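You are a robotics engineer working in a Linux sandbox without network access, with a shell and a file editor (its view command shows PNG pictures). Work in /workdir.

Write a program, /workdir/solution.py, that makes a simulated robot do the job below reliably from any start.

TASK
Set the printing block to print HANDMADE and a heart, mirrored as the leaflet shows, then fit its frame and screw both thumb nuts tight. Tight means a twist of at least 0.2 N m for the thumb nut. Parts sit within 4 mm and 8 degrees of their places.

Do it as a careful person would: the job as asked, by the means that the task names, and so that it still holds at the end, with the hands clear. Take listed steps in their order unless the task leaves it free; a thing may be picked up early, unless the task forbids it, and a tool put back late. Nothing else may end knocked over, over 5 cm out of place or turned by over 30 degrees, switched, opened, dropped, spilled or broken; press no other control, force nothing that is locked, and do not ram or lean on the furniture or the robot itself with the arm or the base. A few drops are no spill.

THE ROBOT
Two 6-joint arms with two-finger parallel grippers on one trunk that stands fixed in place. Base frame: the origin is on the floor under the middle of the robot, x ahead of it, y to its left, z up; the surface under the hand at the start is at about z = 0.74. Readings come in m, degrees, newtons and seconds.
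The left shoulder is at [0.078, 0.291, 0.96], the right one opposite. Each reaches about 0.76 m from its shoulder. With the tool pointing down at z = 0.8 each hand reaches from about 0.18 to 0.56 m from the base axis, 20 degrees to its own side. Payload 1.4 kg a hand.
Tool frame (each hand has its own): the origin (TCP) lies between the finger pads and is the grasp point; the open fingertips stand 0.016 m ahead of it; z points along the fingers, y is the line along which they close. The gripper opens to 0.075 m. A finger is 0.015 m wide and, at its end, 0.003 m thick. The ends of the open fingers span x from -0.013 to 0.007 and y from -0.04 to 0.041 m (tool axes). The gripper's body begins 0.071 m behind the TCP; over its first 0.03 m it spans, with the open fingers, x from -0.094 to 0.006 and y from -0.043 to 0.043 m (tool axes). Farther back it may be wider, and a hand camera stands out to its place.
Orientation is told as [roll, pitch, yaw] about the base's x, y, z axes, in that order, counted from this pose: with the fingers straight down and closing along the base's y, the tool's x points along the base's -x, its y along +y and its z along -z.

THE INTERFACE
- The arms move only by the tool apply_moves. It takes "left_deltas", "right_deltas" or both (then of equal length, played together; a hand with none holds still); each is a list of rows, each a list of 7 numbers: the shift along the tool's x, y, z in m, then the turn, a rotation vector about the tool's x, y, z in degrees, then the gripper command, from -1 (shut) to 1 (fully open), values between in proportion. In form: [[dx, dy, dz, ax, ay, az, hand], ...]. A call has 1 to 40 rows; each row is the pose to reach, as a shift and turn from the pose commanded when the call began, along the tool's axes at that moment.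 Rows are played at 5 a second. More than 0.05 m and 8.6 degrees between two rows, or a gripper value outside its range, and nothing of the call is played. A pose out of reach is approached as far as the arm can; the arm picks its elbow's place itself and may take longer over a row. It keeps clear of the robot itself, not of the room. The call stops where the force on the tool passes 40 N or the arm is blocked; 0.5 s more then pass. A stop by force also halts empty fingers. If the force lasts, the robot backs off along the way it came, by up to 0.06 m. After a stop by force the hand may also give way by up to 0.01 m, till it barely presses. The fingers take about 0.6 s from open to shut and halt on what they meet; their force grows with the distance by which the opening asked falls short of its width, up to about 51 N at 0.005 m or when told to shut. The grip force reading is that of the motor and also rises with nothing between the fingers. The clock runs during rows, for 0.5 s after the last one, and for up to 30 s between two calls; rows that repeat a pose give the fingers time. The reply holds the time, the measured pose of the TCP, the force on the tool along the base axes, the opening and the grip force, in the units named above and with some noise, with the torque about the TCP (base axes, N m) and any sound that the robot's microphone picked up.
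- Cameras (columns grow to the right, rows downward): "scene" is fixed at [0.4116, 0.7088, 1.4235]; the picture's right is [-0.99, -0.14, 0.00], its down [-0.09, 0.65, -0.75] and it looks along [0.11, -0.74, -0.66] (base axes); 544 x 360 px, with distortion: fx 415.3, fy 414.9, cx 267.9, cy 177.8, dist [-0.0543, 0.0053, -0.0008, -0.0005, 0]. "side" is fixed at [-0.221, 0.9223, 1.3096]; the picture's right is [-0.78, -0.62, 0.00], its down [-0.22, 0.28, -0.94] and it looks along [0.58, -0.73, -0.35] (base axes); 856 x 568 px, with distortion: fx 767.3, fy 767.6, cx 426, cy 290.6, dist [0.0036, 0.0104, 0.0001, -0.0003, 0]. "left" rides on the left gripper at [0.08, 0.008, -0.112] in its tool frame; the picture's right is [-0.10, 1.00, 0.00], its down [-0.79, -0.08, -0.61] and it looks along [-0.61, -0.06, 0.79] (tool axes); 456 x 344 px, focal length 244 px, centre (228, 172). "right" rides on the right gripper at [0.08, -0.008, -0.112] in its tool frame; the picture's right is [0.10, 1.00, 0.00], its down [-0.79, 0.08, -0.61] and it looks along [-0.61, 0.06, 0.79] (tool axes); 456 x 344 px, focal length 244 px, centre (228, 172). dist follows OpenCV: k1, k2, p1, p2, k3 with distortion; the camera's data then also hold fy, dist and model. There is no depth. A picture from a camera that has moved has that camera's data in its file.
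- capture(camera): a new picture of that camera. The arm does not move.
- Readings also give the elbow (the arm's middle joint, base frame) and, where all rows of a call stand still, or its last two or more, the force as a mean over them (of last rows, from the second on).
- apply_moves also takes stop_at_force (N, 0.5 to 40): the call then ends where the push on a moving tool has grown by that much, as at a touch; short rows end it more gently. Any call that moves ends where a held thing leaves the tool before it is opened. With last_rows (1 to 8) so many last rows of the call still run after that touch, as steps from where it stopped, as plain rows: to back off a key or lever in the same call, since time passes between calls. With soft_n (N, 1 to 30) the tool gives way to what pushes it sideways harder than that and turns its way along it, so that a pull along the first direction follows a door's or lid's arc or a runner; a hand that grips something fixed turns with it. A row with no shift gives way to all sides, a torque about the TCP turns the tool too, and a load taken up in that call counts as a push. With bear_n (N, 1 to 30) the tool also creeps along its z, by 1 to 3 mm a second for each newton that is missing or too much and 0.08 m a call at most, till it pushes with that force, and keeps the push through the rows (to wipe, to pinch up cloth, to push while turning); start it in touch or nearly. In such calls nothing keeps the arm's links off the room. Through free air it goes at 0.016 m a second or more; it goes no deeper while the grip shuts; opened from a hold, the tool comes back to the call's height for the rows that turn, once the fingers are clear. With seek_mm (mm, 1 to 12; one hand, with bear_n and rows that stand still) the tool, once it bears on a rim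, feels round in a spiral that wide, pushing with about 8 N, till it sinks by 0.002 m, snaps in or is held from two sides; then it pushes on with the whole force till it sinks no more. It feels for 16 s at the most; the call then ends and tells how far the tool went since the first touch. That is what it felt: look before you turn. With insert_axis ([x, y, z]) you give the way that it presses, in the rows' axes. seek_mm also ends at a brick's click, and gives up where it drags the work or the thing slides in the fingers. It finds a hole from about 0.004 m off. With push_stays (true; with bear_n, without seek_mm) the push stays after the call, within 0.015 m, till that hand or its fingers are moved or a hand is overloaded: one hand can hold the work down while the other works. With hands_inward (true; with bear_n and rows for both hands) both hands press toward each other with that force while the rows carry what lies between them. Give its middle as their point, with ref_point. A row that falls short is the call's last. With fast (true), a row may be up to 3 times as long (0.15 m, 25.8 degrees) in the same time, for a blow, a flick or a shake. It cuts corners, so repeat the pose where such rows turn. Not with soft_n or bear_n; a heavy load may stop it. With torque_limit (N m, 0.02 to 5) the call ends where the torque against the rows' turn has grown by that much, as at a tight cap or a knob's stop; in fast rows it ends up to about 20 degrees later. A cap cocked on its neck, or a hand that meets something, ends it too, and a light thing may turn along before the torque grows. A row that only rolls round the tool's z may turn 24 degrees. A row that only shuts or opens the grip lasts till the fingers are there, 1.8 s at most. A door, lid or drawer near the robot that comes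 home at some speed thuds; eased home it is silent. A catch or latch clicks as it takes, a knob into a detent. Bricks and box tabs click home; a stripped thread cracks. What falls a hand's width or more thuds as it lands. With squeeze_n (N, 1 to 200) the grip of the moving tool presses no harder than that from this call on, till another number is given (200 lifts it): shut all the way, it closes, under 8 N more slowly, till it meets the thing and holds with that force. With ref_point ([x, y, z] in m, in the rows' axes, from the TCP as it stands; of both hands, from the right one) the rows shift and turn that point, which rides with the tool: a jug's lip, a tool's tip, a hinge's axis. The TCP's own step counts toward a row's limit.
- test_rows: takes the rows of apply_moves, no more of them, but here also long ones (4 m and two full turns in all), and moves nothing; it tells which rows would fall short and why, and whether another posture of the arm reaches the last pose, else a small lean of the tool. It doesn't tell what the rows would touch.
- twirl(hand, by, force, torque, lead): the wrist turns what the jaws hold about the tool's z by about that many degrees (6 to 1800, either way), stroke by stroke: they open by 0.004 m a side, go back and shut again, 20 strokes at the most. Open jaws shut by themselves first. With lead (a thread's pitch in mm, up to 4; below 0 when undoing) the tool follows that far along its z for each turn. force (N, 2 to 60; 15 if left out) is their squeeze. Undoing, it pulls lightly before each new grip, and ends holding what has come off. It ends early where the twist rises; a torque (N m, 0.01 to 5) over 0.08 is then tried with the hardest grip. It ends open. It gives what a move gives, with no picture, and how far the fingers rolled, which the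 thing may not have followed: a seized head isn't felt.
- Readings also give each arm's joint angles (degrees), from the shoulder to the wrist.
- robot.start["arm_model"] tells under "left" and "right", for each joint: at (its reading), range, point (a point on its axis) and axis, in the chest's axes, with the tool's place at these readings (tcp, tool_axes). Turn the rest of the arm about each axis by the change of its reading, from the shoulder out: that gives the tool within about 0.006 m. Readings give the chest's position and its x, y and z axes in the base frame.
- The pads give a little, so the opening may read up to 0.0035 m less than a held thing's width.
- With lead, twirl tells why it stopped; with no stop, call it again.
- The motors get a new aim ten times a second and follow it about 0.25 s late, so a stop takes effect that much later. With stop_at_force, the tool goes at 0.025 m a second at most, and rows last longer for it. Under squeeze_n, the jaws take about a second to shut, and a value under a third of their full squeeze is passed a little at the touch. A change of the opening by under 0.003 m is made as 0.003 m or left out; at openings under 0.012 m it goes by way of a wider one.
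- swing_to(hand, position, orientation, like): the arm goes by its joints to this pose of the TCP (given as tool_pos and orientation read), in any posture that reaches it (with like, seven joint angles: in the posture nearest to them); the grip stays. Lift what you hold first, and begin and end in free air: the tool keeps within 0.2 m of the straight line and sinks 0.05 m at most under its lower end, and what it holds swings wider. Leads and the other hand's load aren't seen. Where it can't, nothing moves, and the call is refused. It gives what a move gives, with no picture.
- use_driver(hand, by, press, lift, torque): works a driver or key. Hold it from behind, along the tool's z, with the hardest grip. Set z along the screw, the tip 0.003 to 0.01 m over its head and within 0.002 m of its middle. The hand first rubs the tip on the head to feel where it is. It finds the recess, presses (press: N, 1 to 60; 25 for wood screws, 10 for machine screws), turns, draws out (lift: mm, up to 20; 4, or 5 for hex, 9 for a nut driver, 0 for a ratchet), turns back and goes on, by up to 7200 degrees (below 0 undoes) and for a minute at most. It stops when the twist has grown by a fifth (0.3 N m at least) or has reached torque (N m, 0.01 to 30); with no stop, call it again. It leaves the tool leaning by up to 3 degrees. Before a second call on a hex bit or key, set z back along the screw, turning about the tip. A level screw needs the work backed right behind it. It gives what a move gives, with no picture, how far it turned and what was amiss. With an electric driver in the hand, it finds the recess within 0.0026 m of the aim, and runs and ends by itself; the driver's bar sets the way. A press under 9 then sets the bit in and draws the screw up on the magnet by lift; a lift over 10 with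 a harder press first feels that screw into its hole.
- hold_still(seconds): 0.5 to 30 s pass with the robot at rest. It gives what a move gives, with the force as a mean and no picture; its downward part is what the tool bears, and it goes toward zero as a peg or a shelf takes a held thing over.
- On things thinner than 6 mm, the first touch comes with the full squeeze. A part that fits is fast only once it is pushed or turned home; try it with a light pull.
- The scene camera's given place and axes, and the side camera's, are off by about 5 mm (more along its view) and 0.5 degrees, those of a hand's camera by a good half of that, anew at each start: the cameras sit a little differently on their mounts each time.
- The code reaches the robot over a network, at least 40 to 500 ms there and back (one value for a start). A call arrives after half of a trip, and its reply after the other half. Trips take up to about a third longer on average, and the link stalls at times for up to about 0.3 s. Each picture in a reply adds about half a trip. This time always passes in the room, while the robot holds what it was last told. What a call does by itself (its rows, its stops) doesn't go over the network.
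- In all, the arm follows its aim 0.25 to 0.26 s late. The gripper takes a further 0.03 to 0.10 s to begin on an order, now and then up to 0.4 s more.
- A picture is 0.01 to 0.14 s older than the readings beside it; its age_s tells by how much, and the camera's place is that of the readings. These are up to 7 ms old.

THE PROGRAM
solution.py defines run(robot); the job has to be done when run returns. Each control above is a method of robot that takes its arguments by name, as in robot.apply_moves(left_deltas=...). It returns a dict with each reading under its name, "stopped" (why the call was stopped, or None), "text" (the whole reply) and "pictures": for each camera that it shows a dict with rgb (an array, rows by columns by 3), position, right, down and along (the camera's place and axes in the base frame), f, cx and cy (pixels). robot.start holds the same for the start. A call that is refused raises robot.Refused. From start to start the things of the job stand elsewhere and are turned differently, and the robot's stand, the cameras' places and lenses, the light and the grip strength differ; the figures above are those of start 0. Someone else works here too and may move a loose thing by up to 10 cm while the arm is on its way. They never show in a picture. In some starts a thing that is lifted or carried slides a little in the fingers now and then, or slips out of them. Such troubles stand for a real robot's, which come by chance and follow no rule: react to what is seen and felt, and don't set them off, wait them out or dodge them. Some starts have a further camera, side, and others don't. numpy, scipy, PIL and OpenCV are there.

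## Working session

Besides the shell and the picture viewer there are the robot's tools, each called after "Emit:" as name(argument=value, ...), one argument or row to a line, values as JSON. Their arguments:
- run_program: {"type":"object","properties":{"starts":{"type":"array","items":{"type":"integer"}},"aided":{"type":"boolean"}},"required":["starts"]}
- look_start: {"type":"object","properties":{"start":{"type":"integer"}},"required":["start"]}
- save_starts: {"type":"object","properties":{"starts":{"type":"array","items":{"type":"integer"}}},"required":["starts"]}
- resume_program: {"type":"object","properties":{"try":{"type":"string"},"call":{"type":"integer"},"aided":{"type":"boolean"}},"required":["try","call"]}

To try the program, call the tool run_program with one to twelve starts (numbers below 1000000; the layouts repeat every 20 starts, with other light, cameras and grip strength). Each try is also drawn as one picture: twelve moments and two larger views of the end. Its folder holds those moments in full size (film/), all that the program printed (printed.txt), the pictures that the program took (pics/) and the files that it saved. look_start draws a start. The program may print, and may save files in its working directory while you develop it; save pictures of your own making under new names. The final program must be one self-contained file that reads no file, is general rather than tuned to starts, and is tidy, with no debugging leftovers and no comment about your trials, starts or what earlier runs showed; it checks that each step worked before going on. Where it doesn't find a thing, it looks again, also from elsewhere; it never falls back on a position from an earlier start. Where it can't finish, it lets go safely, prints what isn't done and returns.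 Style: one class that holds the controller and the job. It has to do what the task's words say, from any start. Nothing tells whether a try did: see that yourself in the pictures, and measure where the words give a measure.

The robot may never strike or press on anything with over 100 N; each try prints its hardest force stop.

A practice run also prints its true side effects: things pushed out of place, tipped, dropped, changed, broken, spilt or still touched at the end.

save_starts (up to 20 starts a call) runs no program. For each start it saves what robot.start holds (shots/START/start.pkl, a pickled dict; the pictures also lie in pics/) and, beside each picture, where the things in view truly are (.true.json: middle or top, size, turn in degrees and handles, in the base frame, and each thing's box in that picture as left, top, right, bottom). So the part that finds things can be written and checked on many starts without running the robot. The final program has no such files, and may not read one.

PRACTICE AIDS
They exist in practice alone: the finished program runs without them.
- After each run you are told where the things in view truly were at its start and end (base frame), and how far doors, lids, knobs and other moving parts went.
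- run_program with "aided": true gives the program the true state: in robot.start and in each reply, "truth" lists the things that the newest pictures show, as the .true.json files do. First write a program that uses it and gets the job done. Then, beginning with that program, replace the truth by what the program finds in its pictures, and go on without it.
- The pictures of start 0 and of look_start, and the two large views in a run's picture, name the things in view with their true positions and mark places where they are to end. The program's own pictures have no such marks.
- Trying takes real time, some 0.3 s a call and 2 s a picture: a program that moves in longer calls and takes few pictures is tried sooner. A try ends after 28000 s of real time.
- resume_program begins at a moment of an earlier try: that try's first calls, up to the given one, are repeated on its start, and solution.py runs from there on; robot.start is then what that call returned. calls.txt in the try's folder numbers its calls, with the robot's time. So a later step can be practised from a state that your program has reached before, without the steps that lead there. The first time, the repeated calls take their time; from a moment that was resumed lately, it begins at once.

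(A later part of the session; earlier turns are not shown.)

```bash
cd /workdir && cat src/p0_head.py src/p2_vision.py src/p3_search.py
```

```text
"""Sets the printing block: nine type blocks, the locking frame and two thumb nuts.

An edge model of the kit is fitted to every picture, so each grip and each insertion is aimed
from what is seen, and the arms' own errors are learned on the way. Poses are 4x4 matrices.
The world frame is the base frame raised to the top of the project board.
"""
from functools import lru_cache
from itertools import combinations, product

import cv2
import numpy as np
from scipy.linalg import block_diag
from scipy.ndimage import gaussian_filter1d
from scipy.spatial import ConvexHull
from scipy.spatial.transform import Rotation

MM = 0.001
DEG = np.pi / 180
GAMMA = 2.2
class Vision:
    # ------------------------------------------------------------------ fitting the model to a picture

    @staticmethod
    def make_body(kind, pose, covariance=None, parent=None, shape=None):
        return Record(kind=kind, shape=shape or SHAPES.get(kind), pose=pose, covariance=covariance, parent=parent,
                      letter=None, sureness=0.0, lost=False, agreement=0.0, shown=0)

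    @staticmethod
    def chain(body):
        """A body and all that it rides on."""
        while body is not None:
            yield body
            body = body.parent

    def place_of(self, body):
        """A body's pose in the world."""
        pose = np.eye(4)
        for link in self.chain(body):
            pose = link.pose @ pose
        return pose

    def rides_on(self, body, other):
        return other in self.chain(body)

    @staticmethod
    def make_view(picture, carrier, mount):
        """A picture without lens distortion, from a camera that sits on this carrier."""
        rgb, f = np.asarray(picture["rgb"], np.float32), picture["f"]
        middle = np.array([picture["cx"], picture["cy"]]) - 0.5
        if picture.get("dist") is not None:
            lens, plain = (np.array([[f, 0, middle[0]], [0, fy, middle[1]], [0, 0, 1]]) for fy in (picture["fy"], f))
            rgb = cv2.undistort(rgb, lens, np.asarray(picture["dist"], float), None, plain)
        return Record(rgb=rgb, f=f, middle=middle, carrier=carrier, mount=mount, size=np.array(rgb.shape[1::-1]), scores=None, fitted=False)

    @staticmethod
    def features(rgb):
        logs = np.log(np.maximum(rgb, 0) + 8)
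        return np.stack([logs.mean(-1), logs[..., 0] - logs[..., 1], logs[..., 1] - logs[..., 2]], -1)

    @staticmethod
    def project(view, local):
        """Pixels of points that are given in the camera's frame."""
        return view.f * local[..., :2] / np.maximum(local[..., 2:], 1e-4) + view.middle

    @staticmethod
    def rays(view, pixels):
        return np.concatenate([(pixels - view.middle) / view.f, np.ones_like(pixels[..., :1])], -1)

    def in_camera(self, view, body=None):
        return inverse(view.carrier.pose @ view.mount) @ self.place_of(body)

    def cast(self, view, bodies, pixels):
        """What the model shows at these pixels: body index (-1: none), face, material and depth."""
        rays = self.rays(view, pixels.reshape(-1, 2))
        index, face = np.full(len(rays), -1), np.zeros(len(rays), int)
        material, depth = np.full(len(rays), TABLE), np.full(len(rays), np.inf)
        for number, body in enumerate(bodies):
            pose = self.in_camera(view, body)
            origin = inverse(pose)[:3, 3]
            for part in body.shape.parts:
                cone = apply(pose, part.corners)
                near = np.arange(len(rays))
                if cone[:, 2].min() > 0.005:
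                    flat = cone[:, :2] / cone[:, 2:]
                    low, high = flat.min(0), flat.max(0)
                    near = np.flatnonzero((rays[:, 0] >= low[0]) & (rays[:, 0] <= high[0]) & (rays[:, 1] >= low[1]) & (rays[:, 1] <= high[1]))
                if not len(near):
                    continue
                slope = rays[near] @ (pose[:3, :3] @ part.planes[:, :3].T)
                slope[np.abs(slope) < 1e-12] = 1e-12
                reach = -(part.planes[:, :3] @ origin + part.planes[:, 3]) / slope
                entries = np.where(slope < 0, reach, -np.inf)
                entry, which = entries.max(1), entries.argmax(1)
                hit = (entry <= np.where(slope > 0, reach, np.inf).min(1)) & (entry > 0) & (entry < depth[near])
                rows = near[hit]
                index[rows], face[rows], material[rows], depth[rows] = number, part.faces[which[hit]], part.material, entry[hit]
        return [a.reshape(pixels.shape[:-1]) for a in (index, face, material, depth)]

    def visible_edges(self, view, bodies, count=None, clear=2.2):
        """The edge pieces of the first so many bodies that the model shows with plain faces on both sides."""
        owner = np.concatenate([np.full(len(b.shape.pieces), n) for n, b in enumerate(bodies[:count])])
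        number = np.concatenate([np.arange(len(b.shape.pieces)) for b in bodies[:count]])
        own = np.concatenate([b.shape.pieces for b in bodies[:count]])
        local = np.concatenate([apply(self.in_camera(view, b), b.shape.pieces) for b in bodies[:count]])
        ends = self.project(view, local)
        length = np.linalg.norm(ends[:, 1] - ends[:, 0], axis=1)
        keep = (local[..., 2].min(1) > 0.02) & (length > 1.5) & np.all((ends > 4) & (ends < view.size - 5), axis=(1, 2))
        owner, number, own, local, ends, length = (a[keep] for a in (owner, number, own, local, ends, length))
        middle, along = self.project(view, local.mean(1)), ends[:, 1] - ends[:, 0]
        normal = np.c_[-along[:, 1], along[:, 0]] / length[:, None]
        probes = (middle[:, None, None] + np.array([-0.3, 0.3])[:, None, None] * along[:, None, None]
                  + np.array([-clear, -0.7, 0.7, clear])[:, None] * normal[:, None, None])
        index, face, material, depth = self.cast(view, bodies, probes)
        name = index * 100 + face
        keep = np.all(name[..., :2] == name[:, :1, :1], axis=(1, 2)) & np.all(name[..., 2:] == name[:, :1, 2:3], axis=(1, 2))
        keep &= name[:, 0, 1] != name[:, 0, 2]
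        gap = depth[:, :, 1:3].mean(1) - local[..., 2].mean(1)[:, None]
        keep &= np.any((index[:, 0, 1:3] == owner[:, None]) & (np.abs(gap) < 0.006), axis=1) & (gap.min(1) > -0.006)
        wide = middle[:, None] + 4 * np.array([[1, 0], [-1, 0], [0, 1], [0, -1]])
        by_finger = np.any(self.cast(view, [b for b in bodies if b.kind == "hand"], wide)[0] >= 0, axis=1)
        keep &= ~by_finger | np.array([self.rides_on(b, view.carrier) for b in bodies])[owner]
        return Record(owner=owner[keep], number=number[keep], point=own.mean(1)[keep], middle=middle[keep], along=along[keep],
                      normal=normal[keep], length=length[keep], sides=material[keep, 0, 1:3])

    def find_edges(self, view, edges, radius):
        """Searches across each piece for its step in colour; adds the offset found and its spread."""
        across = np.arange(-radius - 3, radius + 3.01, 0.5)
        spots = (edges.middle[:, None, None] + across[:, None, None] * edges.normal[:, None, None]
                 + np.linspace(-0.4, 0.4, 5)[:, None] * edges.along[:, None, None]).astype(np.float32)
        flat = spots.reshape(len(spots), -1, 2)
        profile = cv2.remap(view.rgb, flat[..., 0], flat[..., 1], cv2.INTER_CUBIC, borderMode=cv2.BORDER_REPLICATE)
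        profile = profile.reshape(*spots.shape[:3], 3).mean(2)
        slope = gaussian_filter1d(self.features(profile), 1.5, axis=1, order=1) * 2
        weights = np.array([0.35, 1.0, 0.8])
        wanted = (LOOKS[edges.sides[:, 1]] - LOOKS[edges.sides[:, 0]]) * weights
        contrast = np.linalg.norm(wanted, axis=1)
        score = np.einsum("nmc,nc->nm", slope * weights, wanted) / np.maximum(contrast, 1e-6)[:, None]
        plain = contrast < 1e-6
        score[plain] = 0.35 * np.abs(slope[plain, :, 0])
        peak = (score >= np.roll(score, 1, 1)) & (score > np.roll(score, -1, 1)) & (np.abs(across) <= radius)
        best = np.argmax(np.where(peak, score * np.exp(-0.7 * (across / radius) ** 2), -1), axis=1).clip(6, len(across) - 7)
        rows = np.arange(len(best))
        strength = np.where(peak[rows, best], score[rows, best], 0)
        light = np.maximum(profile, 0) ** GAMMA
        step = light[rows, best + 4] - light[rows, best - 4]
        rise = np.einsum("nmc,nc->nm", gaussian_filter1d(light, 1.2, axis=1, order=1), step / (np.linalg.norm(step, axis=1, keepdims=True) + 1e-6))
        near = best[:, None] + np.arange(-3, 4)
        top = near[rows, np.argmax(rise[rows[:, None], near], axis=1)]
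        before, at, after = (rise[rows, top + k] for k in (-1, 0, 1))
        height = np.linalg.norm(profile[rows, best + 4] - profile[rows, best - 4], axis=1) + 1e-6
        edges.offset = across[top] + 0.25 * np.clip((before - after) / np.minimum(before - 2 * at + after, -1e-6), -1, 1)
        edges.found = (strength > np.where(plain, 0.02, 0.12 * contrast)) & (at >= np.maximum(before, after)) & (height > 8)
        edges.spread = np.sqrt((0.2 ** 2 + (8 / height) ** 2) * np.maximum(1, 8 / edges.length))

    def edge_slopes(self, view, bodies, edges, free):
        """Where the edges lie in the picture, and how they shift with the six numbers of each free body."""
        slots = {id(body): slice(6 * k, 6 * k + 6) for k, body in enumerate(free)}
        rows, pixels = np.zeros((len(edges.owner), 6 * len(free))), np.zeros((len(edges.owner), 2))
        camera = view.carrier.pose @ view.mount
        for number in np.unique(edges.owner):
            mine, body = edges.owner == number, bodies[number]
            point = apply(self.place_of(body), edges.point[mine])
            local, way = apply(inverse(camera), point), edges.normal[mine]
            pixels[mine] = self.project(view, local)
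            pull = (np.c_[way, -np.sum(way * local[:, :2], 1) / local[:, 2]] * view.f / local[:, 2:]) @ camera[:3, :3].T
            for link, sign in [(link, 1) for link in self.chain(body)] + [(view.carrier, -1)]:
                if id(link) in slots:
                    axes, lever = self.place_of(link.parent)[:3, :3], point - self.place_of(link)[:3, 3]
                    rows[mine, slots[id(link)]] += sign * np.c_[pull @ axes, np.cross(lever, pull) @ axes]
        return pixels, rows

    def fit(self, view, bodies, free, radii, count=None):
        """Fits the free bodies to the picture's edges. Returns the edges and the new covariance of each free body."""
        prior = block_diag(*[np.linalg.inv(body.covariance) for body in free])
        starts, state, normal = [body.pose for body in free], np.zeros(len(prior)), prior
        for radius in radii:
            edges = self.visible_edges(view, bodies, count)
            edges.good = np.zeros(len(edges.owner), bool)
            if not len(edges.owner):
                break
            self.find_edges(view, edges, radius)
            seen = edges.middle + edges.offset[:, None] * edges.normal
            pixels, rows = self.edge_slopes(view, bodies, edges, free)
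            offsets, before = np.sum((seen - pixels) * edges.normal, 1), state
            for tolerance in (radius / 2, radius / 3, radius / 5, radius / 8):
                misfit = offsets - rows @ (state - before)
                scale = np.hypot(tolerance, 1.5 * edges.spread)
                weight = edges.found / (edges.spread ** 2 + (tolerance / 2) ** 2) / (1 + (misfit / scale) ** 2) ** 2 / 3
                normal = rows.T @ (rows * weight[:, None]) + prior
                state = state + np.linalg.solve(normal, rows.T @ (weight * misfit) - prior @ state)
            edges.misfit, edges.weight, edges.rows = offsets - rows @ (state - before), weight, rows
            edges.good = edges.found & (np.abs(edges.misfit) < 0.8)
            for body, start, step in zip(free, starts, state.reshape(-1, 6)):
                body.pose = moved(start, step)
        covariance = np.linalg.inv(normal)
        return edges, [covariance[k:k + 6, k:k + 6] for k in range(0, len(prior), 6)]

class Search:
    # ------------------------------------------------------------------ finding things by their colours

    def colour_scores(self, view, bodies):
        """For each pixel and material, how well they agree (-1 to 1); 0 where a hand is in the way."""
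        if view.scores is None:
            looks = self.features(cv2.GaussianBlur(view.rgb, (0, 0), 0.7))
            material = self.render(view, [b for b in bodies if b.kind in ("board", "hand")], 4)[2]
            sample = looks[2::4, 2::4][material == BOARD]
            if len(sample) > 200:
                view.carrier.green = np.median(sample[sample[:, 1] <= np.median(sample[:, 1])], axis=0)
            looks -= view.carrier.green
            distance = np.stack([np.sum(np.square((looks - look) / LOOK_WIDTHS), -1) for look in LOOKS.astype(np.float32)], -1)
            scores = np.exp(-0.25 * (distance - distance.min(-1, keepdims=True)))
            view.scores = np.stack([scores[..., [k] + ALSO_SHOWS.get(k, [])].max(-1) for k in range(len(LOOKS))], -1) * 2 - 1
            view.free = cv2.resize((material != FINGER).astype(np.uint8), tuple(view.size), interpolation=cv2.INTER_NEAREST)
            view.scores *= view.free[..., None]
        return view.scores

    def render(self, view, bodies, step):
        """The model's picture at every so many pixels."""
        columns, rows = (np.arange(step // 2, size, step, dtype=float) for size in view.size)
        return self.cast(view, bodies, grid(columns, rows).reshape(len(rows), len(columns), 2))

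    def align_roughly(self, view, bodies, span):
        """Turns the camera by up to this angle so that the model's colours cover the picture's."""
        width, height = view.size
        pixels = grid(np.arange(-40.0, width + 40, 5), np.arange(-40.0, height, 5))
        material = self.cast(view, [b for b in bodies if b.kind != "hand" and not self.rides_on(b, view.carrier)], pixels)[2]
        scores = self.colour_scores(view, bodies)
        scores = ((scores - scores[view.free > 0].mean(0)) * view.free[..., None]).astype(np.float32)
        rays, best, step = self.rays(view, pixels), np.zeros(3), span / 3
        steps = grid(*[np.arange(-3, 4)] * 3)
        for blur in (4, 2, 1):
            soft = np.pad(cv2.GaussianBlur(scores, (0, 0), blur), ((1, 1), (1, 1), (0, 0)))
            tries = best + steps * step
            spots = self.project(view, rays @ Rotation.from_rotvec(tries).as_matrix()).round().astype(int) + 1
            total = soft[spots[..., 1].clip(0, height + 1), spots[..., 0].clip(0, width + 1), material].sum(1)
            best, step = tries[np.argmax(total)], step / 3
        view.carrier.pose = view.carrier.pose @ view.mount @ turn(*best) @ inverse(view.mount)

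    def ground_point(self, view, pixel, height):
        """Where the ray through this pixel meets the level plane at this height."""
        camera = view.carrier.pose @ view.mount
        ray = self.rays(view, np.asarray(pixel, float)) @ camera[:3, :3].T
        return camera[:3, 3] + ray * ((height - camera[2, 3]) / np.minimum(ray[..., 2:], -1e-3))

    def coverage(self, view, bodies, body):
        """How well the colours agree where the model shows this body (-1 to 1), and what share of it shows."""
        outline = self.project(view, apply(self.in_camera(view, body), body.shape.corners))
        low, high = outline.min(0), outline.max(0)
        pixels = grid(*np.linspace(low, high, 30).T)
        pixels = pixels[self.cast(view, [body], pixels)[0] == 0]
        inside = pixels[np.all((pixels >= 0) & (pixels <= view.size - 1), axis=1)]
        index, _, material, _ = self.cast(view, [body] + [b for b in bodies if b is not body], inside)
        columns, rows = inside[index == 0].round().astype(int).T
        if not len(rows):
            return 0.0, 0.0
        return self.colour_scores(view, bodies)[rows, columns, material[index == 0]].mean(), len(rows) / len(pixels)

    def stray_blobs(self, view, bodies, kind):
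        """Pixel middles of the patches in this kind's colour that no known body accounts for, largest first."""
        material, shape = MAIN_MATERIAL[kind], SHAPES[kind]
        mask = self.colour_scores(view, bodies)[..., material] > 0.8
        shown = self.render(view, bodies, 2)[2]
        known = np.isin(shown, (BOARD, CRADLE, TABLE) if kind != "frame" else (BOARD, CRADLE), invert=True)
        mask &= cv2.resize(cv2.dilate(known.astype(np.uint8), np.ones((3, 3))), tuple(view.size), interpolation=cv2.INTER_NEAREST) == 0
        count, _, stats, middles = cv2.connectedComponentsWithStats(cv2.morphologyEx(mask.astype(np.uint8), cv2.MORPH_CLOSE, np.ones((3, 3))))
        points = self.ground_point(view, middles, shape.middle[2])
        area = stats[:, 4] * (apply(inverse(view.carrier.pose @ view.mount), points)[:, 2] / view.f / shape.radius) ** 2
        on_board = apply(inverse(self.board.pose), points)
        keep = (np.abs(on_board[:, 1]) < 0.45) & (on_board[:, 0] > -0.28) & (on_board[:, 0] < 0.16) & (area > 0.08) & (stats[:, 4] > 8)
        return [middles[k] for k in np.argsort(-area) if k and keep[k]]

    def match(self, view, bodies, kind, poses, reach):
        """Slides each pose over the picture by up to reach pixels. Returns the best pose and its merit (up to 1)."""
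        trial = self.make_body(kind, poses[0])
        middle = apply(self.in_camera(view, trial), trial.shape.middle)
        radius = view.f * trial.shape.radius * np.linalg.norm(middle) / middle[2] ** 2
        step = max(1.0, radius / 40)
        half, slide = int(radius / step) + 4, int(np.ceil(reach / step))
        centre, line = self.project(view, middle), np.arange(-half - slide, half + slide + 1) * step
        window = (centre + grid(line, line).reshape(len(line), len(line), 2)).astype(np.float32)
        scores = self.colour_scores(view, bodies)
        materials = {part.material for part in trial.shape.parts}
        patches = {k: cv2.remap(np.ascontiguousarray(scores[..., k], np.float32), window, None, cv2.INTER_LINEAR) for k in materials}
        index, _, material, depth = self.cast(view, [b for b in bodies if b.kind not in ("board", "cradle")], window)
        rim = np.where(index < 0, -np.maximum(patches[MAIN_MATERIAL[kind]], 0), 0).astype(np.float32)
        for patch in patches.values():
            patch[index >= 0] = np.where(depth < middle[2], 0, -0.3)[index >= 0]
        best = (-np.inf, poses[0], None, 1)
        for trial.pose in poses:
            index, _, material, _ = self.cast(view, [trial], window[slide:-slide, slide:-slide])
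            inside = (index == 0).astype(np.float32)
            total = cv2.matchTemplate(rim, cv2.dilate(inside, np.ones((7, 7))) - inside, cv2.TM_CCORR)
            for k in materials:
                total += cv2.matchTemplate(patches[k], (material == k).astype(np.float32), cv2.TM_CCORR)
            _, peak, _, spot = cv2.minMaxLoc(total)
            if peak > best[0]:
                best = (peak, trial.pose, (np.array(spot) - slide) * step, inside.sum())
        peak, pose, slid, area = best
        height = apply(pose, trial.shape.middle)[2]
        return shift(*(self.ground_point(view, centre + slid, height) - self.ground_point(view, centre, height))) @ pose, peak / max(area, 1)

    @staticmethod
    def resting_pose(kind, rest, yaw, point, height):
        """The pose of a thing that lies that way up, with its middle over this point."""
        shape, pose = SHAPES[kind], turn(0, 0, yaw) @ rest
        pose[:2, 3] = point[:2] - apply(pose, shape.middle)[:2]
        pose[2, 3] = height - apply(pose, shape.corners)[:, 2].min()
        return pose

    def locate(self, view, bodies, kind, pixel, rests=(np.eye(4),), heights=None):
        """The pose in which a thing of this kind best explains the patch at this pixel, and its merit."""
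        shape, found = SHAPES[kind], []
        under = [b for b in bodies if b.kind == "holder" and self.cast(view, [b], pixel[None])[0][0] == 0]
        heights = heights or ((0.0, CRADLE_TOP, HOLDER_TOP) if kind == "frame" else (0.0, HOLDER_TOP) if under else (0.0,))
        for rest, height in product(rests, heights):
            lift = apply(self.resting_pose(kind, rest, 0, np.zeros(2), height), shape.middle)[2]
            point = self.ground_point(view, pixel, lift)
            reach = 0.6 * shape.radius * view.f / np.linalg.norm(point - (view.carrier.pose @ view.mount)[:3, 3])
            step = 20 * DEG if shape.radius < 0.05 else 6 * DEG
            circle_of_turns = np.pi if abs(rest[2, 2]) > 0.9 else 2 * np.pi
            yaws = np.arange(0, circle_of_turns, step) - np.pi / 2 if kind != "nut" or abs(rest[2, 2]) < 0.9 else [0.0]
            for _ in range(2):
                pose, merit = self.match(view, bodies, kind, [self.resting_pose(kind, rest, yaw, point, height) for yaw in yaws], reach)
                point, reach, step = apply(pose, shape.middle), reach / 3, step / 4
                yaws = yaw_of(pose @ inverse(rest)) + step * np.arange(-2, 3)
            found.append((merit, pose))
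        merit, pose = max(found, key=lambda pair: pair[0])
        return pose, merit

    def match_letters(self, view, block, letters, reach):
        """How well each letter matches a block's top within reach mm, best first:
        the merit, the letter, whether it is upside down, and its offset in the block's x and y."""
        pose = self.in_camera(view, block)
        eye = inverse(pose)[:3, 3] - [0, 0, 35 * MM]
        margin = round(2 * reach)
        right, up = grid((np.arange(-margin, 28 + margin) - 13.5) / 2, (15.5 - np.arange(-margin, 32 + margin)) / 2).T
        points = apply(pose, np.c_[up, -right, np.full(len(up), 35.0)] * MM).reshape(32 + 2 * margin, -1, 3)
        pixels, probes = self.project(view, points), points[margin + 1:-margin:7, margin + 1:-margin:6]
        if (eye[2] < 0.45 * np.linalg.norm(eye) or view.f * eye[2] / (eye @ eye) < 0.55 / MM or pixels.min() < 0 or np.any(pixels > view.size - 1)
                or np.any(self.cast(view, self.scene(), self.project(view, probes))[3] < probes[..., 2] - 4 * MM)):
            return []
        ink, merits = -cv2.remap(view.rgb[..., 1].copy(), pixels.astype(np.float32), None, cv2.INTER_CUBIC), []
        for letter in letters:
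            for way in (1,) if letter in SAME_UPSIDE_DOWN else (1, -1):
                _, merit, _, spot = cv2.minMaxLoc(cv2.matchTemplate(ink, glyph_image(letter)[::way, ::way].copy(), cv2.TM_CCOEFF_NORMED))
                merits.append((merit, letter, way < 0, (margin - np.array(spot[::-1])) / 2 * MM))
        return sorted(merits, key=lambda entry: -entry[0])
```

```bash
cd /workdir && cat src/p4_arms.py src/p5_look.py
```

```text
class Arms:
    # ------------------------------------------------------------------ the arms and their errors

    @staticmethod
    def world_pose(axes, position):
        pose = shift(*(np.asarray(position) - [0, 0, BOARD_HEIGHT]))
        pose[:3, :3] = Rotation.from_matrix(axes).as_matrix()
        return pose

    def camera_pose(self, picture):
        return self.world_pose(np.c_[picture["right"], picture["down"], picture["along"]], picture["position"])

    def tool_pose(self, reply, name):
        axes = Rotation.from_euler("xyz", reply[name + "_orientation"], degrees=True).as_matrix()
        return self.world_pose(axes @ DOWN[:3, :3], reply[name + "_tool_pos"])

    def make_arm(self, name):
        """The arm as a chain of six joints, whose angles are counted from the stretched, upright pose."""
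        start = self.robot.start
        model = start["arm_model"][name]
        used = np.any(model["axis"], axis=1)
        chest = np.asarray(start["chest position"])
        points, axes = np.array(model["point"])[used] + chest - [0, 0, BOARD_HEIGHT], np.array(model["axis"])[used]
        tool = self.world_pose(np.array(model["tool_axes"]).T, np.array(model["tcp"]) + chest)
        wrist = points[5] + axes[5] * ((points[4] - points[5]) @ axes[5])
        radial = np.cross(axes[1], [0, 0, 1])
        radial *= np.sign(radial @ (wrist - points[0]))
        across = np.cross([0, 0, 1], radial)
        signs = np.sign(np.sum(axes * [[0, 0, 1], across, across, across, radial, -tool[:3, 2]], axis=1))
        axes = axes * signs[:, None]
        flat = (points - points[0]) @ (1j * radial + [0, 0, 1])
        drop = ((wrist - points[0]) @ (1j * radial + [0, 0, 1]) - flat[3]) / np.exp(1j * np.arctan2(-axes[4, 2], axes[4] @ radial))
        arm = Record(name=name, side=1 if name == "left" else -1, held=None, calibrated=False, parked=False)
        arm.links = np.array([points[0], [flat[1].imag, 0, flat[1].real], [0, 0, abs(flat[2] - flat[1])],
                              [0, 0, abs(flat[3] - flat[2])], [drop.imag, 0, drop.real], [0, 0, 0]])
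        arm.flange = DOWN @ shift(*-apply(inverse(tool), wrist))
        ranges = (np.array(model["range"])[used] - np.array(model["at"])[used, None]) * DEG * signs[:, None]
        arm.limits = np.sort(ranges, axis=1) + self.solve(arm, tool)[:, None]
        arm.limits[2, 0] = max(arm.limits[2, 0], LEAST_BEND)
        read = self.tool_pose(start, name)
        arm.mount = inverse(read) @ self.camera_pose(start["pictures"][name])
        arm.errors, arm.error_covariance = np.zeros(len(ERROR_SPREADS)), np.diag(ERROR_SPREADS ** 2)
        arm.joints = arm.aim = arm.command = arm.seen_at = self.solve(arm, read)
        arm.drag, arm.opening, arm.grip = np.zeros(6), start[name + "_opening"], FULL_OPENING
        arm.park = hand_pose((280, 400 * arm.side, 160), 0, 0)
        arm.hand = self.make_body("hand", read, shape=hand_shape(round(arm.opening / MM)))
        return arm

    @staticmethod
    def forward(arm, joints):
        """The tool's pose for these joint angles, and each joint's axis and place."""
        pose, axes, points = np.broadcast_to(np.eye(4), joints.shape[:-1] + (4, 4)), [], []
        for link, axis, angle in zip(arm.links, (2, 1, 1, 1, 0, 2), np.moveaxis(joints, -1, 0)):
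            step, a, b = np.array(np.broadcast_to(shift(*link), pose.shape)), (axis + 1) % 3, (axis + 2) % 3
            step[..., a, a] = step[..., b, b] = np.cos(angle)
            step[..., a, b], step[..., b, a] = -np.sin(angle), np.sin(angle)
            pose = pose @ step
            axes.append(pose[..., :3, axis])
            points.append(pose[..., :3, 3])
        return pose @ arm.flange, np.stack(axes, -2), np.stack(points, -2)

    @staticmethod
    def solve(arm, poses):
        """The joint angles for these tool poses; the elbow's bend comes out negative beyond the arm's reach."""
        poses = poses @ inverse(arm.flange)
        wrist, up, ahead = poses[..., :3, 3] - arm.links[0], poses[..., :3, 2], poses[..., :3, 0]
        azimuth = np.arctan2(wrist[..., 1], wrist[..., 0])
        cos, sin = np.cos(azimuth), np.sin(azimuth)
        pitch = np.arctan2(up[..., 0] * cos + up[..., 1] * sin, up[..., 2])
        tilt = np.arcsin(np.clip(up[..., 0] * sin - up[..., 1] * cos, -1, 1))
        hinge = np.stack([cos * np.cos(pitch), sin * np.cos(pitch), -np.sin(pitch)], -1)
        roll = np.arctan2(np.sum(np.cross(hinge, ahead) * up, -1), np.sum(hinge * ahead, -1))
        flat = arm.links @ [1j, 0, 1]
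        span = wrist[..., 2] + 1j * np.hypot(wrist[..., 0], wrist[..., 1]) - flat[1] - flat[4] * np.exp(1j * pitch)
        upper, fore = flat[2].real, flat[3].real
        cosine = (np.abs(span) ** 2 - upper ** 2 - fore ** 2) / (2 * upper * fore)
        bend = np.arccos(np.clip(cosine, -1, 1)) - np.maximum(cosine - 1, 0)
        shoulder = np.angle(span / (upper + fore * np.exp(1j * bend)))
        return np.stack([azimuth, shoulder, bend, pitch - shoulder - bend, tilt, roll], -1)

    @staticmethod
    def room(arm, joints):
        """How far these joint angles stay from the nearest limit."""
        return np.minimum(joints - arm.limits[:, 0], arm.limits[:, 1] - joints).min(-1)

    def joint_errors(self, arm, joints):
        """By how much the joints truly differ from their readings, and the weight's torque that bends them."""
        pose, axes, points = self.forward(arm, joints)
        levers = (pose @ HAND_WEIGHT_AT)[..., None, :3] - points
        torques = np.sum(axes * np.cross(levers, [0, 0, -10.0]), -1)
        return arm.errors[OFFSETS] + arm.errors[FLEX] * torques, torques

    def end_errors(self, arm, joints):
        """The error at the arm's base, and at its tool; what was last seen of the latter fades with the distance."""
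        nearness = np.exp(-np.linalg.norm((joints - arm.seen_at) / FADING, axis=-1).min())
        return moved(np.eye(4), arm.errors[BASE]), moved(np.eye(4), arm.errors[MOUNT] + nearness * arm.errors[PLAY]), nearness

    def true_pose(self, arm, joints):
        base, tool, _ = self.end_errors(arm, joints)
        return base @ self.forward(arm, joints + self.joint_errors(arm, joints)[0])[0] @ tool

    def joints_for(self, arm, poses):
        """The joint readings at which the tool truly has these poses."""
        joints = arm.aim
        for _ in range(2):
            base, tool, _ = self.end_errors(arm, joints)
            joints = self.solve(arm, inverse(base) @ poses @ inverse(tool))
            joints = joints - self.joint_errors(arm, joints)[0]
        return joints

    def predict_hand(self, arm):
        """Sets the hand's pose and covariance from the readings. Returns how the pose shifts with the errors."""
        keep = np.ones(len(arm.errors))
        keep[PLAY] = self.end_errors(arm, arm.joints)[2]
        arm.errors, arm.seen_at = arm.errors * keep, arm.joints
        keep[PLAY] *= 0.8
        arm.error_covariance = arm.error_covariance * np.outer(keep, keep) + np.diag((1 - keep ** 2 + 1e-4) * ERROR_SPREADS ** 2)
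        pose = arm.hand.pose = self.true_pose(arm, arm.joints)
        offsets, torques = self.joint_errors(arm, arm.joints)
        _, axes, points = self.forward(arm, arm.joints + offsets)
        by_joint = np.c_[np.cross(axes, pose[:3, 3] - points), axes].T
        by_base, by_tool = np.eye(6), block_diag(pose[:3, :3], pose[:3, :3])
        by_base[:3, 3:] = np.cross(np.eye(3), pose[:3, 3]).T
        slopes = np.c_[by_joint, by_joint * torques, by_base, by_tool, by_tool]
        arm.hand.covariance = slopes @ arm.error_covariance @ slopes.T
        return slopes

    @staticmethod
    def learn_errors(arm, slopes, step, before, after):
        """Updates the arm's errors from the step by which a picture moved the hand's pose."""
        gain = arm.error_covariance @ slopes.T @ np.linalg.inv(before)
        arm.errors = arm.errors + gain @ step
        arm.error_covariance = arm.error_covariance - gain @ (before - after) @ gain.T

    # ------------------------------------------------------------------ moving

    def take_readings(self, reply):
        self.reply = reply
        for arm in self.arms:
            arm.joints = self.solve(arm, self.tool_pose(reply, arm.name)) - BACKLASH * arm.drag
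            arm.opening = reply[arm.name + "_opening"]
            arm.hand.pose, arm.hand.shape = self.true_pose(arm, arm.joints), hand_shape(max(0, round(arm.opening / MM)))

    def send(self, arm, steps, **options):
        """One call of rows. Raises Trouble if it is cut short or the held part is gone."""
        rows = [[*map(float, step[:3]), *map(float, step[3:] / DEG), float(2 * arm.grip / FULL_OPENING - 1)] for step in steps]
        self.take_readings(self.robot.apply_moves(**{arm.name + "_deltas": rows}, **options))
        if self.reply["stopped"]:
            arm.command = arm.aim = arm.joints
        if arm.held and arm.opening < arm.held.width - 5 * MM:
            self.lose(self.detach(arm))
            raise Trouble(f"the {arm.name} hand lost its part")
        if self.reply["stopped"]:
            raise Trouble(f"the {arm.name} arm stopped: {self.reply['stopped']}")

    def play(self, arm, path, free=True):
        """Plays a list of joint angles, leading each joint by its friction and backlash.
        In free air, the miss at the end corrects later moves."""
        path = list(path) + [path[-1]]
        for first in range(0, len(path), 40):
            origin, commands = self.forward(arm, arm.command)[0], []
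            for joints in path[first:first + 40]:
                arm.drag = np.clip(arm.drag + (joints - arm.aim) / (0.05 * DEG), -1, 1)
                arm.aim, arm.command = joints, joints + (FRICTION + BACKLASH) * arm.drag
                commands.append(arm.command)
            self.send(arm, [step_to(np.eye(4), inverse(origin) @ pose) for pose in self.forward(arm, np.array(commands))[0]])
        if free:
            arm.command = arm.command + 0.5 * (arm.joints - arm.aim)

    def glide(self, arm, *goals, pace=20 * MM, free=True):
        """Moves straight through these true poses."""
        path, start = [], self.true_pose(arm, arm.aim)
        for goal in goals:
            step = step_to(start, goal)
            count = int(1.5 * max(np.linalg.norm(step[:3]) / pace, np.linalg.norm(step[3:]) / (250 * DEG * pace))) + 1
            path += [self.joints_for(arm, moved(start, share * step)) for share in eased(count)]
            start = goal
        if self.room(arm, np.array(path)).min() < -4 * DEG:
            raise Trouble("a pose is out of reach")
        self.play(arm, path, free)

    def settle(self, arm, goal, tolerance=1.3 * MM):
        """Glides to a pose in free air, and again while the readings say that it was missed."""
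        for _ in range(4):
            self.glide(arm, goal, pace=12 * MM)
            if np.linalg.norm(step_to(arm.hand.pose, goal)[:3]) < tolerance:
                return

    def rise(self, arm, height):
        """Lifts the hand straight up, or by the shoulder where that is out of reach."""
        goal = raised(self.true_pose(arm, arm.aim), height)
        if self.room(arm, self.joints_for(arm, goal)) > DEG:
            return self.glide(arm, goal, pace=12 * MM)
        return self.play(arm, [arm.aim - [0, share * height / 0.5, 0, 0, 0, 0] for share in eased(int(height / (8 * MM)) + 2)])

    def set_opening(self, arm, opening, squeeze=200):
        arm.grip = min(opening, FULL_OPENING)
        self.send(arm, np.zeros((2, 6)), squeeze_n=squeeze)

class Look:
    # ------------------------------------------------------------------ looking

    def scene(self):
        return [body for body in self.bodies if not any(link.lost for link in self.chain(body))] + [arm.hand for arm in self.arms]

    def of_kind(self, kind, lost=False):
        return [body for body in self.bodies if body.kind == kind and body.lost == lost]

    def in_view(self, view, body):
        local = apply(self.in_camera(view, body), body.shape.corners)
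        pixels = self.project(view, local[local[:, 2] > 0.02])
        return len(pixels) > 0 and np.all(pixels.max(0) > 0) and np.all(pixels.min(0) < view.size)

    def capture(self, name):
        return self.robot.capture(camera=name)["pictures"][name]

    def look(self, arm, search=False):
        """Takes a picture with this hand's camera and brings the hand, its errors and all things in view up to date."""
        picture = self.capture(arm.name)
        slopes = self.predict_hand(arm)
        view = self.make_view(picture, arm.hand, arm.mount)
        if not arm.calibrated and arm.opening > FULL_OPENING - MM:
            self.calibrate_mount(arm, view)
        predicted, before = arm.hand.pose, arm.hand.covariance
        if self.register(view):
            self.learn_errors(arm, slopes, step_to(predicted, arm.hand.pose), before, arm.hand.covariance)
            self.check_bodies(view)
            for kind in RESTS:
                if self.of_kind(kind, lost=True) or search and kind in ("block", "nut"):
                    self.add_strays(view, kind)
            self.read_letters(view)
        return view

    def calibrate_mount(self, arm, view):
        """Finds where the camera truly sits, from the outline of the open fingers."""
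        fingers = self.make_body("fingers", np.eye(4), spread(3, 3, 3, 0, 0, 0), arm.hand, hand_shape(round(FULL_OPENING / MM), True))
        edges, _ = self.fit(view, [fingers], [fingers], (10, 6, 4, 3, 2))
        if edges.good.sum() > 0.4 * len(fingers.shape.pieces):
            arm.mount = view.mount = inverse(fingers.pose) @ arm.mount
            arm.calibrated = True

    def register(self, view):
        """Fits the camera and the things in view, with a wide search if the narrow one fails. Returns whether it worked."""
        bodies = [body for body in self.scene() if body.kind == "hand" or self.in_view(view, body)]
        free = [view.carrier] + [body for body in bodies if body.kind != "hand" and body.covariance is not None]
        saved = [(body.pose, body.covariance) for body in free]
        sway = np.sqrt(np.diag(view.carrier.covariance))
        doubt = view.f * (sway[3:].max() + sway[:3].max() / np.linalg.norm(self.in_camera(view, self.board)[:3, 3]))
        for wide in (False, True) if doubt < 5 else (True,):
            for body, (pose, covariance) in zip(free, saved):
                body.pose, body.covariance = pose, covariance + self.unrest(body) * (25 if wide else 1)
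            if wide and view.carrier.kind == "hand":
                self.align_roughly(view, bodies, 8 * DEG if doubt > 5 else 3 * DEG)
            view.edges, covariances = self.fit(view, bodies, free, (12, 8, 5, 3, 2) if wide else (5, 3, 2))
            around = np.array([not self.rides_on(body, view.carrier) for body in bodies])[view.edges.owner]
            view.fitted = view.edges.good[around].sum() >= max(15, (0.4 if wide else 0.6) * around.sum())
            if view.fitted:
                break
        for body, (pose, covariance), new in zip(free, saved, covariances):
            body.pose, body.covariance = (body.pose, new) if view.fitted else (pose, covariance)
        for body in self.bodies:
            mine = np.array([other is body for other in bodies])[view.edges.owner]
            body.shown, body.agreement = mine.sum() * view.fitted, view.edges.good[mine].sum() / max(1, mine.sum())
        return view.fitted

    @staticmethod
    def unrest(body):
        """How much a thing may shift unnoticed between two pictures."""
        if body.kind in ("hand", "camera"):
            return spread(0.2, 0.2, 0.2, 0.05, 0.05, 0.05)
        if body.parent is not None and body.parent.kind == "hand":
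            return spread(0.15, 0.05, 0.15, 0.2, 0.4, 0.1)
        return spread(0.2, 0.2, 0, 0, 0, 0.1 if body.shape.radius > 0.05 else 0.5 * (body.kind == "block"))

    def fit_alone(self, view, body, covariance, radii, others):
        """Fits one body while the camera and the others stay."""
        body.covariance = covariance
        edges, (body.covariance,) = self.fit(view, [body] + others, [body], radii, 1)
        body.shown, body.agreement = len(edges.good), edges.good.sum() / max(1, len(edges.good))

    def refit(self, view, body, covariance):
        """Searches within this covariance for the pose in which a body's colours explain the picture best,
        and fits its edges from there."""
        others = [other for other in self.scene() if other is not body and (other.kind == "hand" or self.in_view(view, other))]
        outline = self.project(view, apply(self.in_camera(view, body), body.shape.corners))
        low, high = np.clip([outline.min(0) - 20, outline.max(0) + 20], 0, view.size - 1)
        pixels = grid(*[np.arange(int(a), int(b) + 1, max(1, int(np.sqrt(np.prod(high - low)) / 70))) for a, b in zip(low, high)])
        scores = self.colour_scores(view, self.scene())[pixels[:, 1], pixels[:, 0]]
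        _, _, behind, distance = self.cast(view, others, pixels.astype(float))
        scores = scores - scores[np.arange(len(pixels)), behind, None]
        start, centre = body.pose, shift(*body.shape.middle)
        axes = np.linalg.cholesky(covariance).T

        def merit(state):
            body.pose = moved(start @ centre, state @ axes) @ inverse(centre)
            _, _, material, depth = self.cast(view, [body], pixels.astype(float))
            return scores[depth < distance, material[depth < distance]].sum()

        state = np.zeros(6)
        first = best = merit(state)
        scale = 0.015 * max(first, 0.3 * np.count_nonzero(self.cast(view, [body], pixels.astype(float))[0] == 0))
        ways = [way for way in np.eye(6) if np.linalg.norm(way @ axes * [1, 1, 1, 0.02, 0.02, 0.02]) > 1.5 * MM]
        ways += [(a + sign * b) * 0.7 for a, b in combinations(ways, 2) for sign in (1, -1)]
        for sizes in (-2, -1, 1, 2), (-1, -0.5, 0.5, 1), (-0.5, -0.25, 0.25, 0.5), (-0.2, 0.2):
            for way in ways:
                for trial in [state + size * way for size in sizes]:
                    if (value := merit(trial) - scale * trial @ trial) > best:
                        best, state = value, trial
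        merit(state * (best > first + 2 * scale))
        self.fit_alone(view, body, covariance, (3, 2, 2), others)

    def check_bodies(self, view):
        """Follows the things that have shifted a little, and marks those that should show but don't."""
        for body in self.scene():
            if any(arm.held is body for arm in self.arms):
                if body.shown and (body.kind != "frame" or body.agreement < 0.75):
                    self.refit(view, body, spread(4, 0.5, 4, 1, 8, 1))
            elif body.kind in RESTS and body.shown >= 4 and body.agreement < 0.6:
                before = dict(vars(body))
                if body.parent is None:
                    self.refit(view, body, 400 * self.unrest(body))
                if body.agreement < max(0.55, before["agreement"] + 0.15) or body.shown < 0.6 * before["shown"]:
                    vars(body).update(before)
                if body.agreement < 0.5:
                    merit, share = self.coverage(view, self.scene(), body)
                    if merit < 0 and share > 0.3:
                        self.lose(body)

    def lose(self, body):
        """Keeps a thing in the map only as a hint of where to search."""
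        body.lost = True

    def look_from_afar(self, picture=None):
        view = self.make_view(picture or self.capture("scene"), self.scene_camera, np.eye(4))
        self.register(view)
        return view

    def find_board(self, picture):
        """Starts the map with the board, the holder and the frame as the fixed camera shows them."""
        self.scene_camera = self.make_body("camera", self.camera_pose(picture), spread(2, 2, 2, 0.2, 0.2, 0.2))
        view = self.make_view(picture, self.scene_camera, np.eye(4))
        self.board, self.bodies = self.make_body("board", shift(0.5, 0, 0)), []
        self.colour_scores(view, [self.board] + self.scene())
        for kind in ("board", "holder", "frame"):
            found = [self.locate(view, self.scene(), kind, pixel, heights=(CRADLE_TOP if kind == "frame" else 0.0,))
                     for pixel in self.stray_blobs(view, self.scene(), kind)[:3]]
            pose, merit = max(found, key=lambda pair: pair[1], default=(None, 0.0))
            if merit < 0.35:
                raise Trouble(f"the {kind} is not in sight")
            pose = pose @ turn(0, 0, np.pi * (pose[0, 0] < 0))
            self.bodies.append(self.make_body(kind, pose, spread(20, 40, 0, 0, 0, 3) if kind == "board" else spread(5, 5, 0, 0, 0, 2)))
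            self.board = self.bodies[0]
        _, self.holder, self.frame = self.bodies
        self.look_from_afar(picture)
        self.bodies.append(self.make_body("cradle", shift(0, 0, -CRADLE_TOP) @ self.frame.pose))

    def add_strays(self, view, kind):
        """Enters the things of this kind that the picture shows and the map lacks."""
        for pixel in self.stray_blobs(view, self.scene(), kind)[:12]:
            lost = self.of_kind(kind, lost=True)
            if self.cast(view, self.of_kind(kind), pixel[None])[0][0] >= 0 or not lost and kind in ("holder", "frame"):
                continue
            pose, merit = self.locate(view, self.scene(), kind, pixel, RESTS[kind] if lost else UPRIGHT)
            if merit < 0.25:
                continue
            body = self.make_body(kind, pose)
            self.fit_alone(view, body, spread(3, 3, 0, 0, 0, 10 * (kind != "nut")), (4, 3, 2), self.scene())
            merit, share = self.coverage(view, self.scene(), body)
            if merit > 0.3 and share > (0.8 if kind in ("block", "nut") else 0.4) and body.agreement > 0.4:
                body.covariance = body.covariance + 25 * self.unrest(body)
                if lost:
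                    old = min(lost, key=lambda other: np.linalg.norm(self.place_of(other)[:3, 3] - body.pose[:3, 3]))
                    vars(old).update(vars(body), letter=old.letter)
                else:
                    self.bodies.append(body)

    def read_letters(self, view):
        """Names the loose blocks, and measures by their letters where the blocks in the slot stand."""
        for block in self.of_kind("block"):
            if block.parent is self.holder:
                merit, _, upside_down, offset = (self.match_letters(view, block, [block.letter], 5) or [(None, None, False, None)])[0]
                block.shown, block.agreement = 0 if merit is None else 10, 0.0
                if block.shown and merit > 0.6 and not upside_down and abs(offset[0]) < 2.2 * MM:
                    block.pose, block.agreement = shift(0, offset[1]) @ block.pose, merit
            elif block.shown and block.agreement > 0.4 and block.parent is None:
                merits = self.match_letters(view, block, GLYPHS, 1.5)
                if merits and merits[0][0] > 0.55 and merits[0][0] - merits[1][0] > max(0.08, block.sureness):
                    (_, block.letter, upside_down, _), block.sureness = merits[0], merits[0][0] - merits[1][0]
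                    if upside_down or block.letter in SAME_UPSIDE_DOWN and block.pose[0, 0] < -0.1:
                        block.pose = block.pose @ turn(0, 0, np.pi)
```

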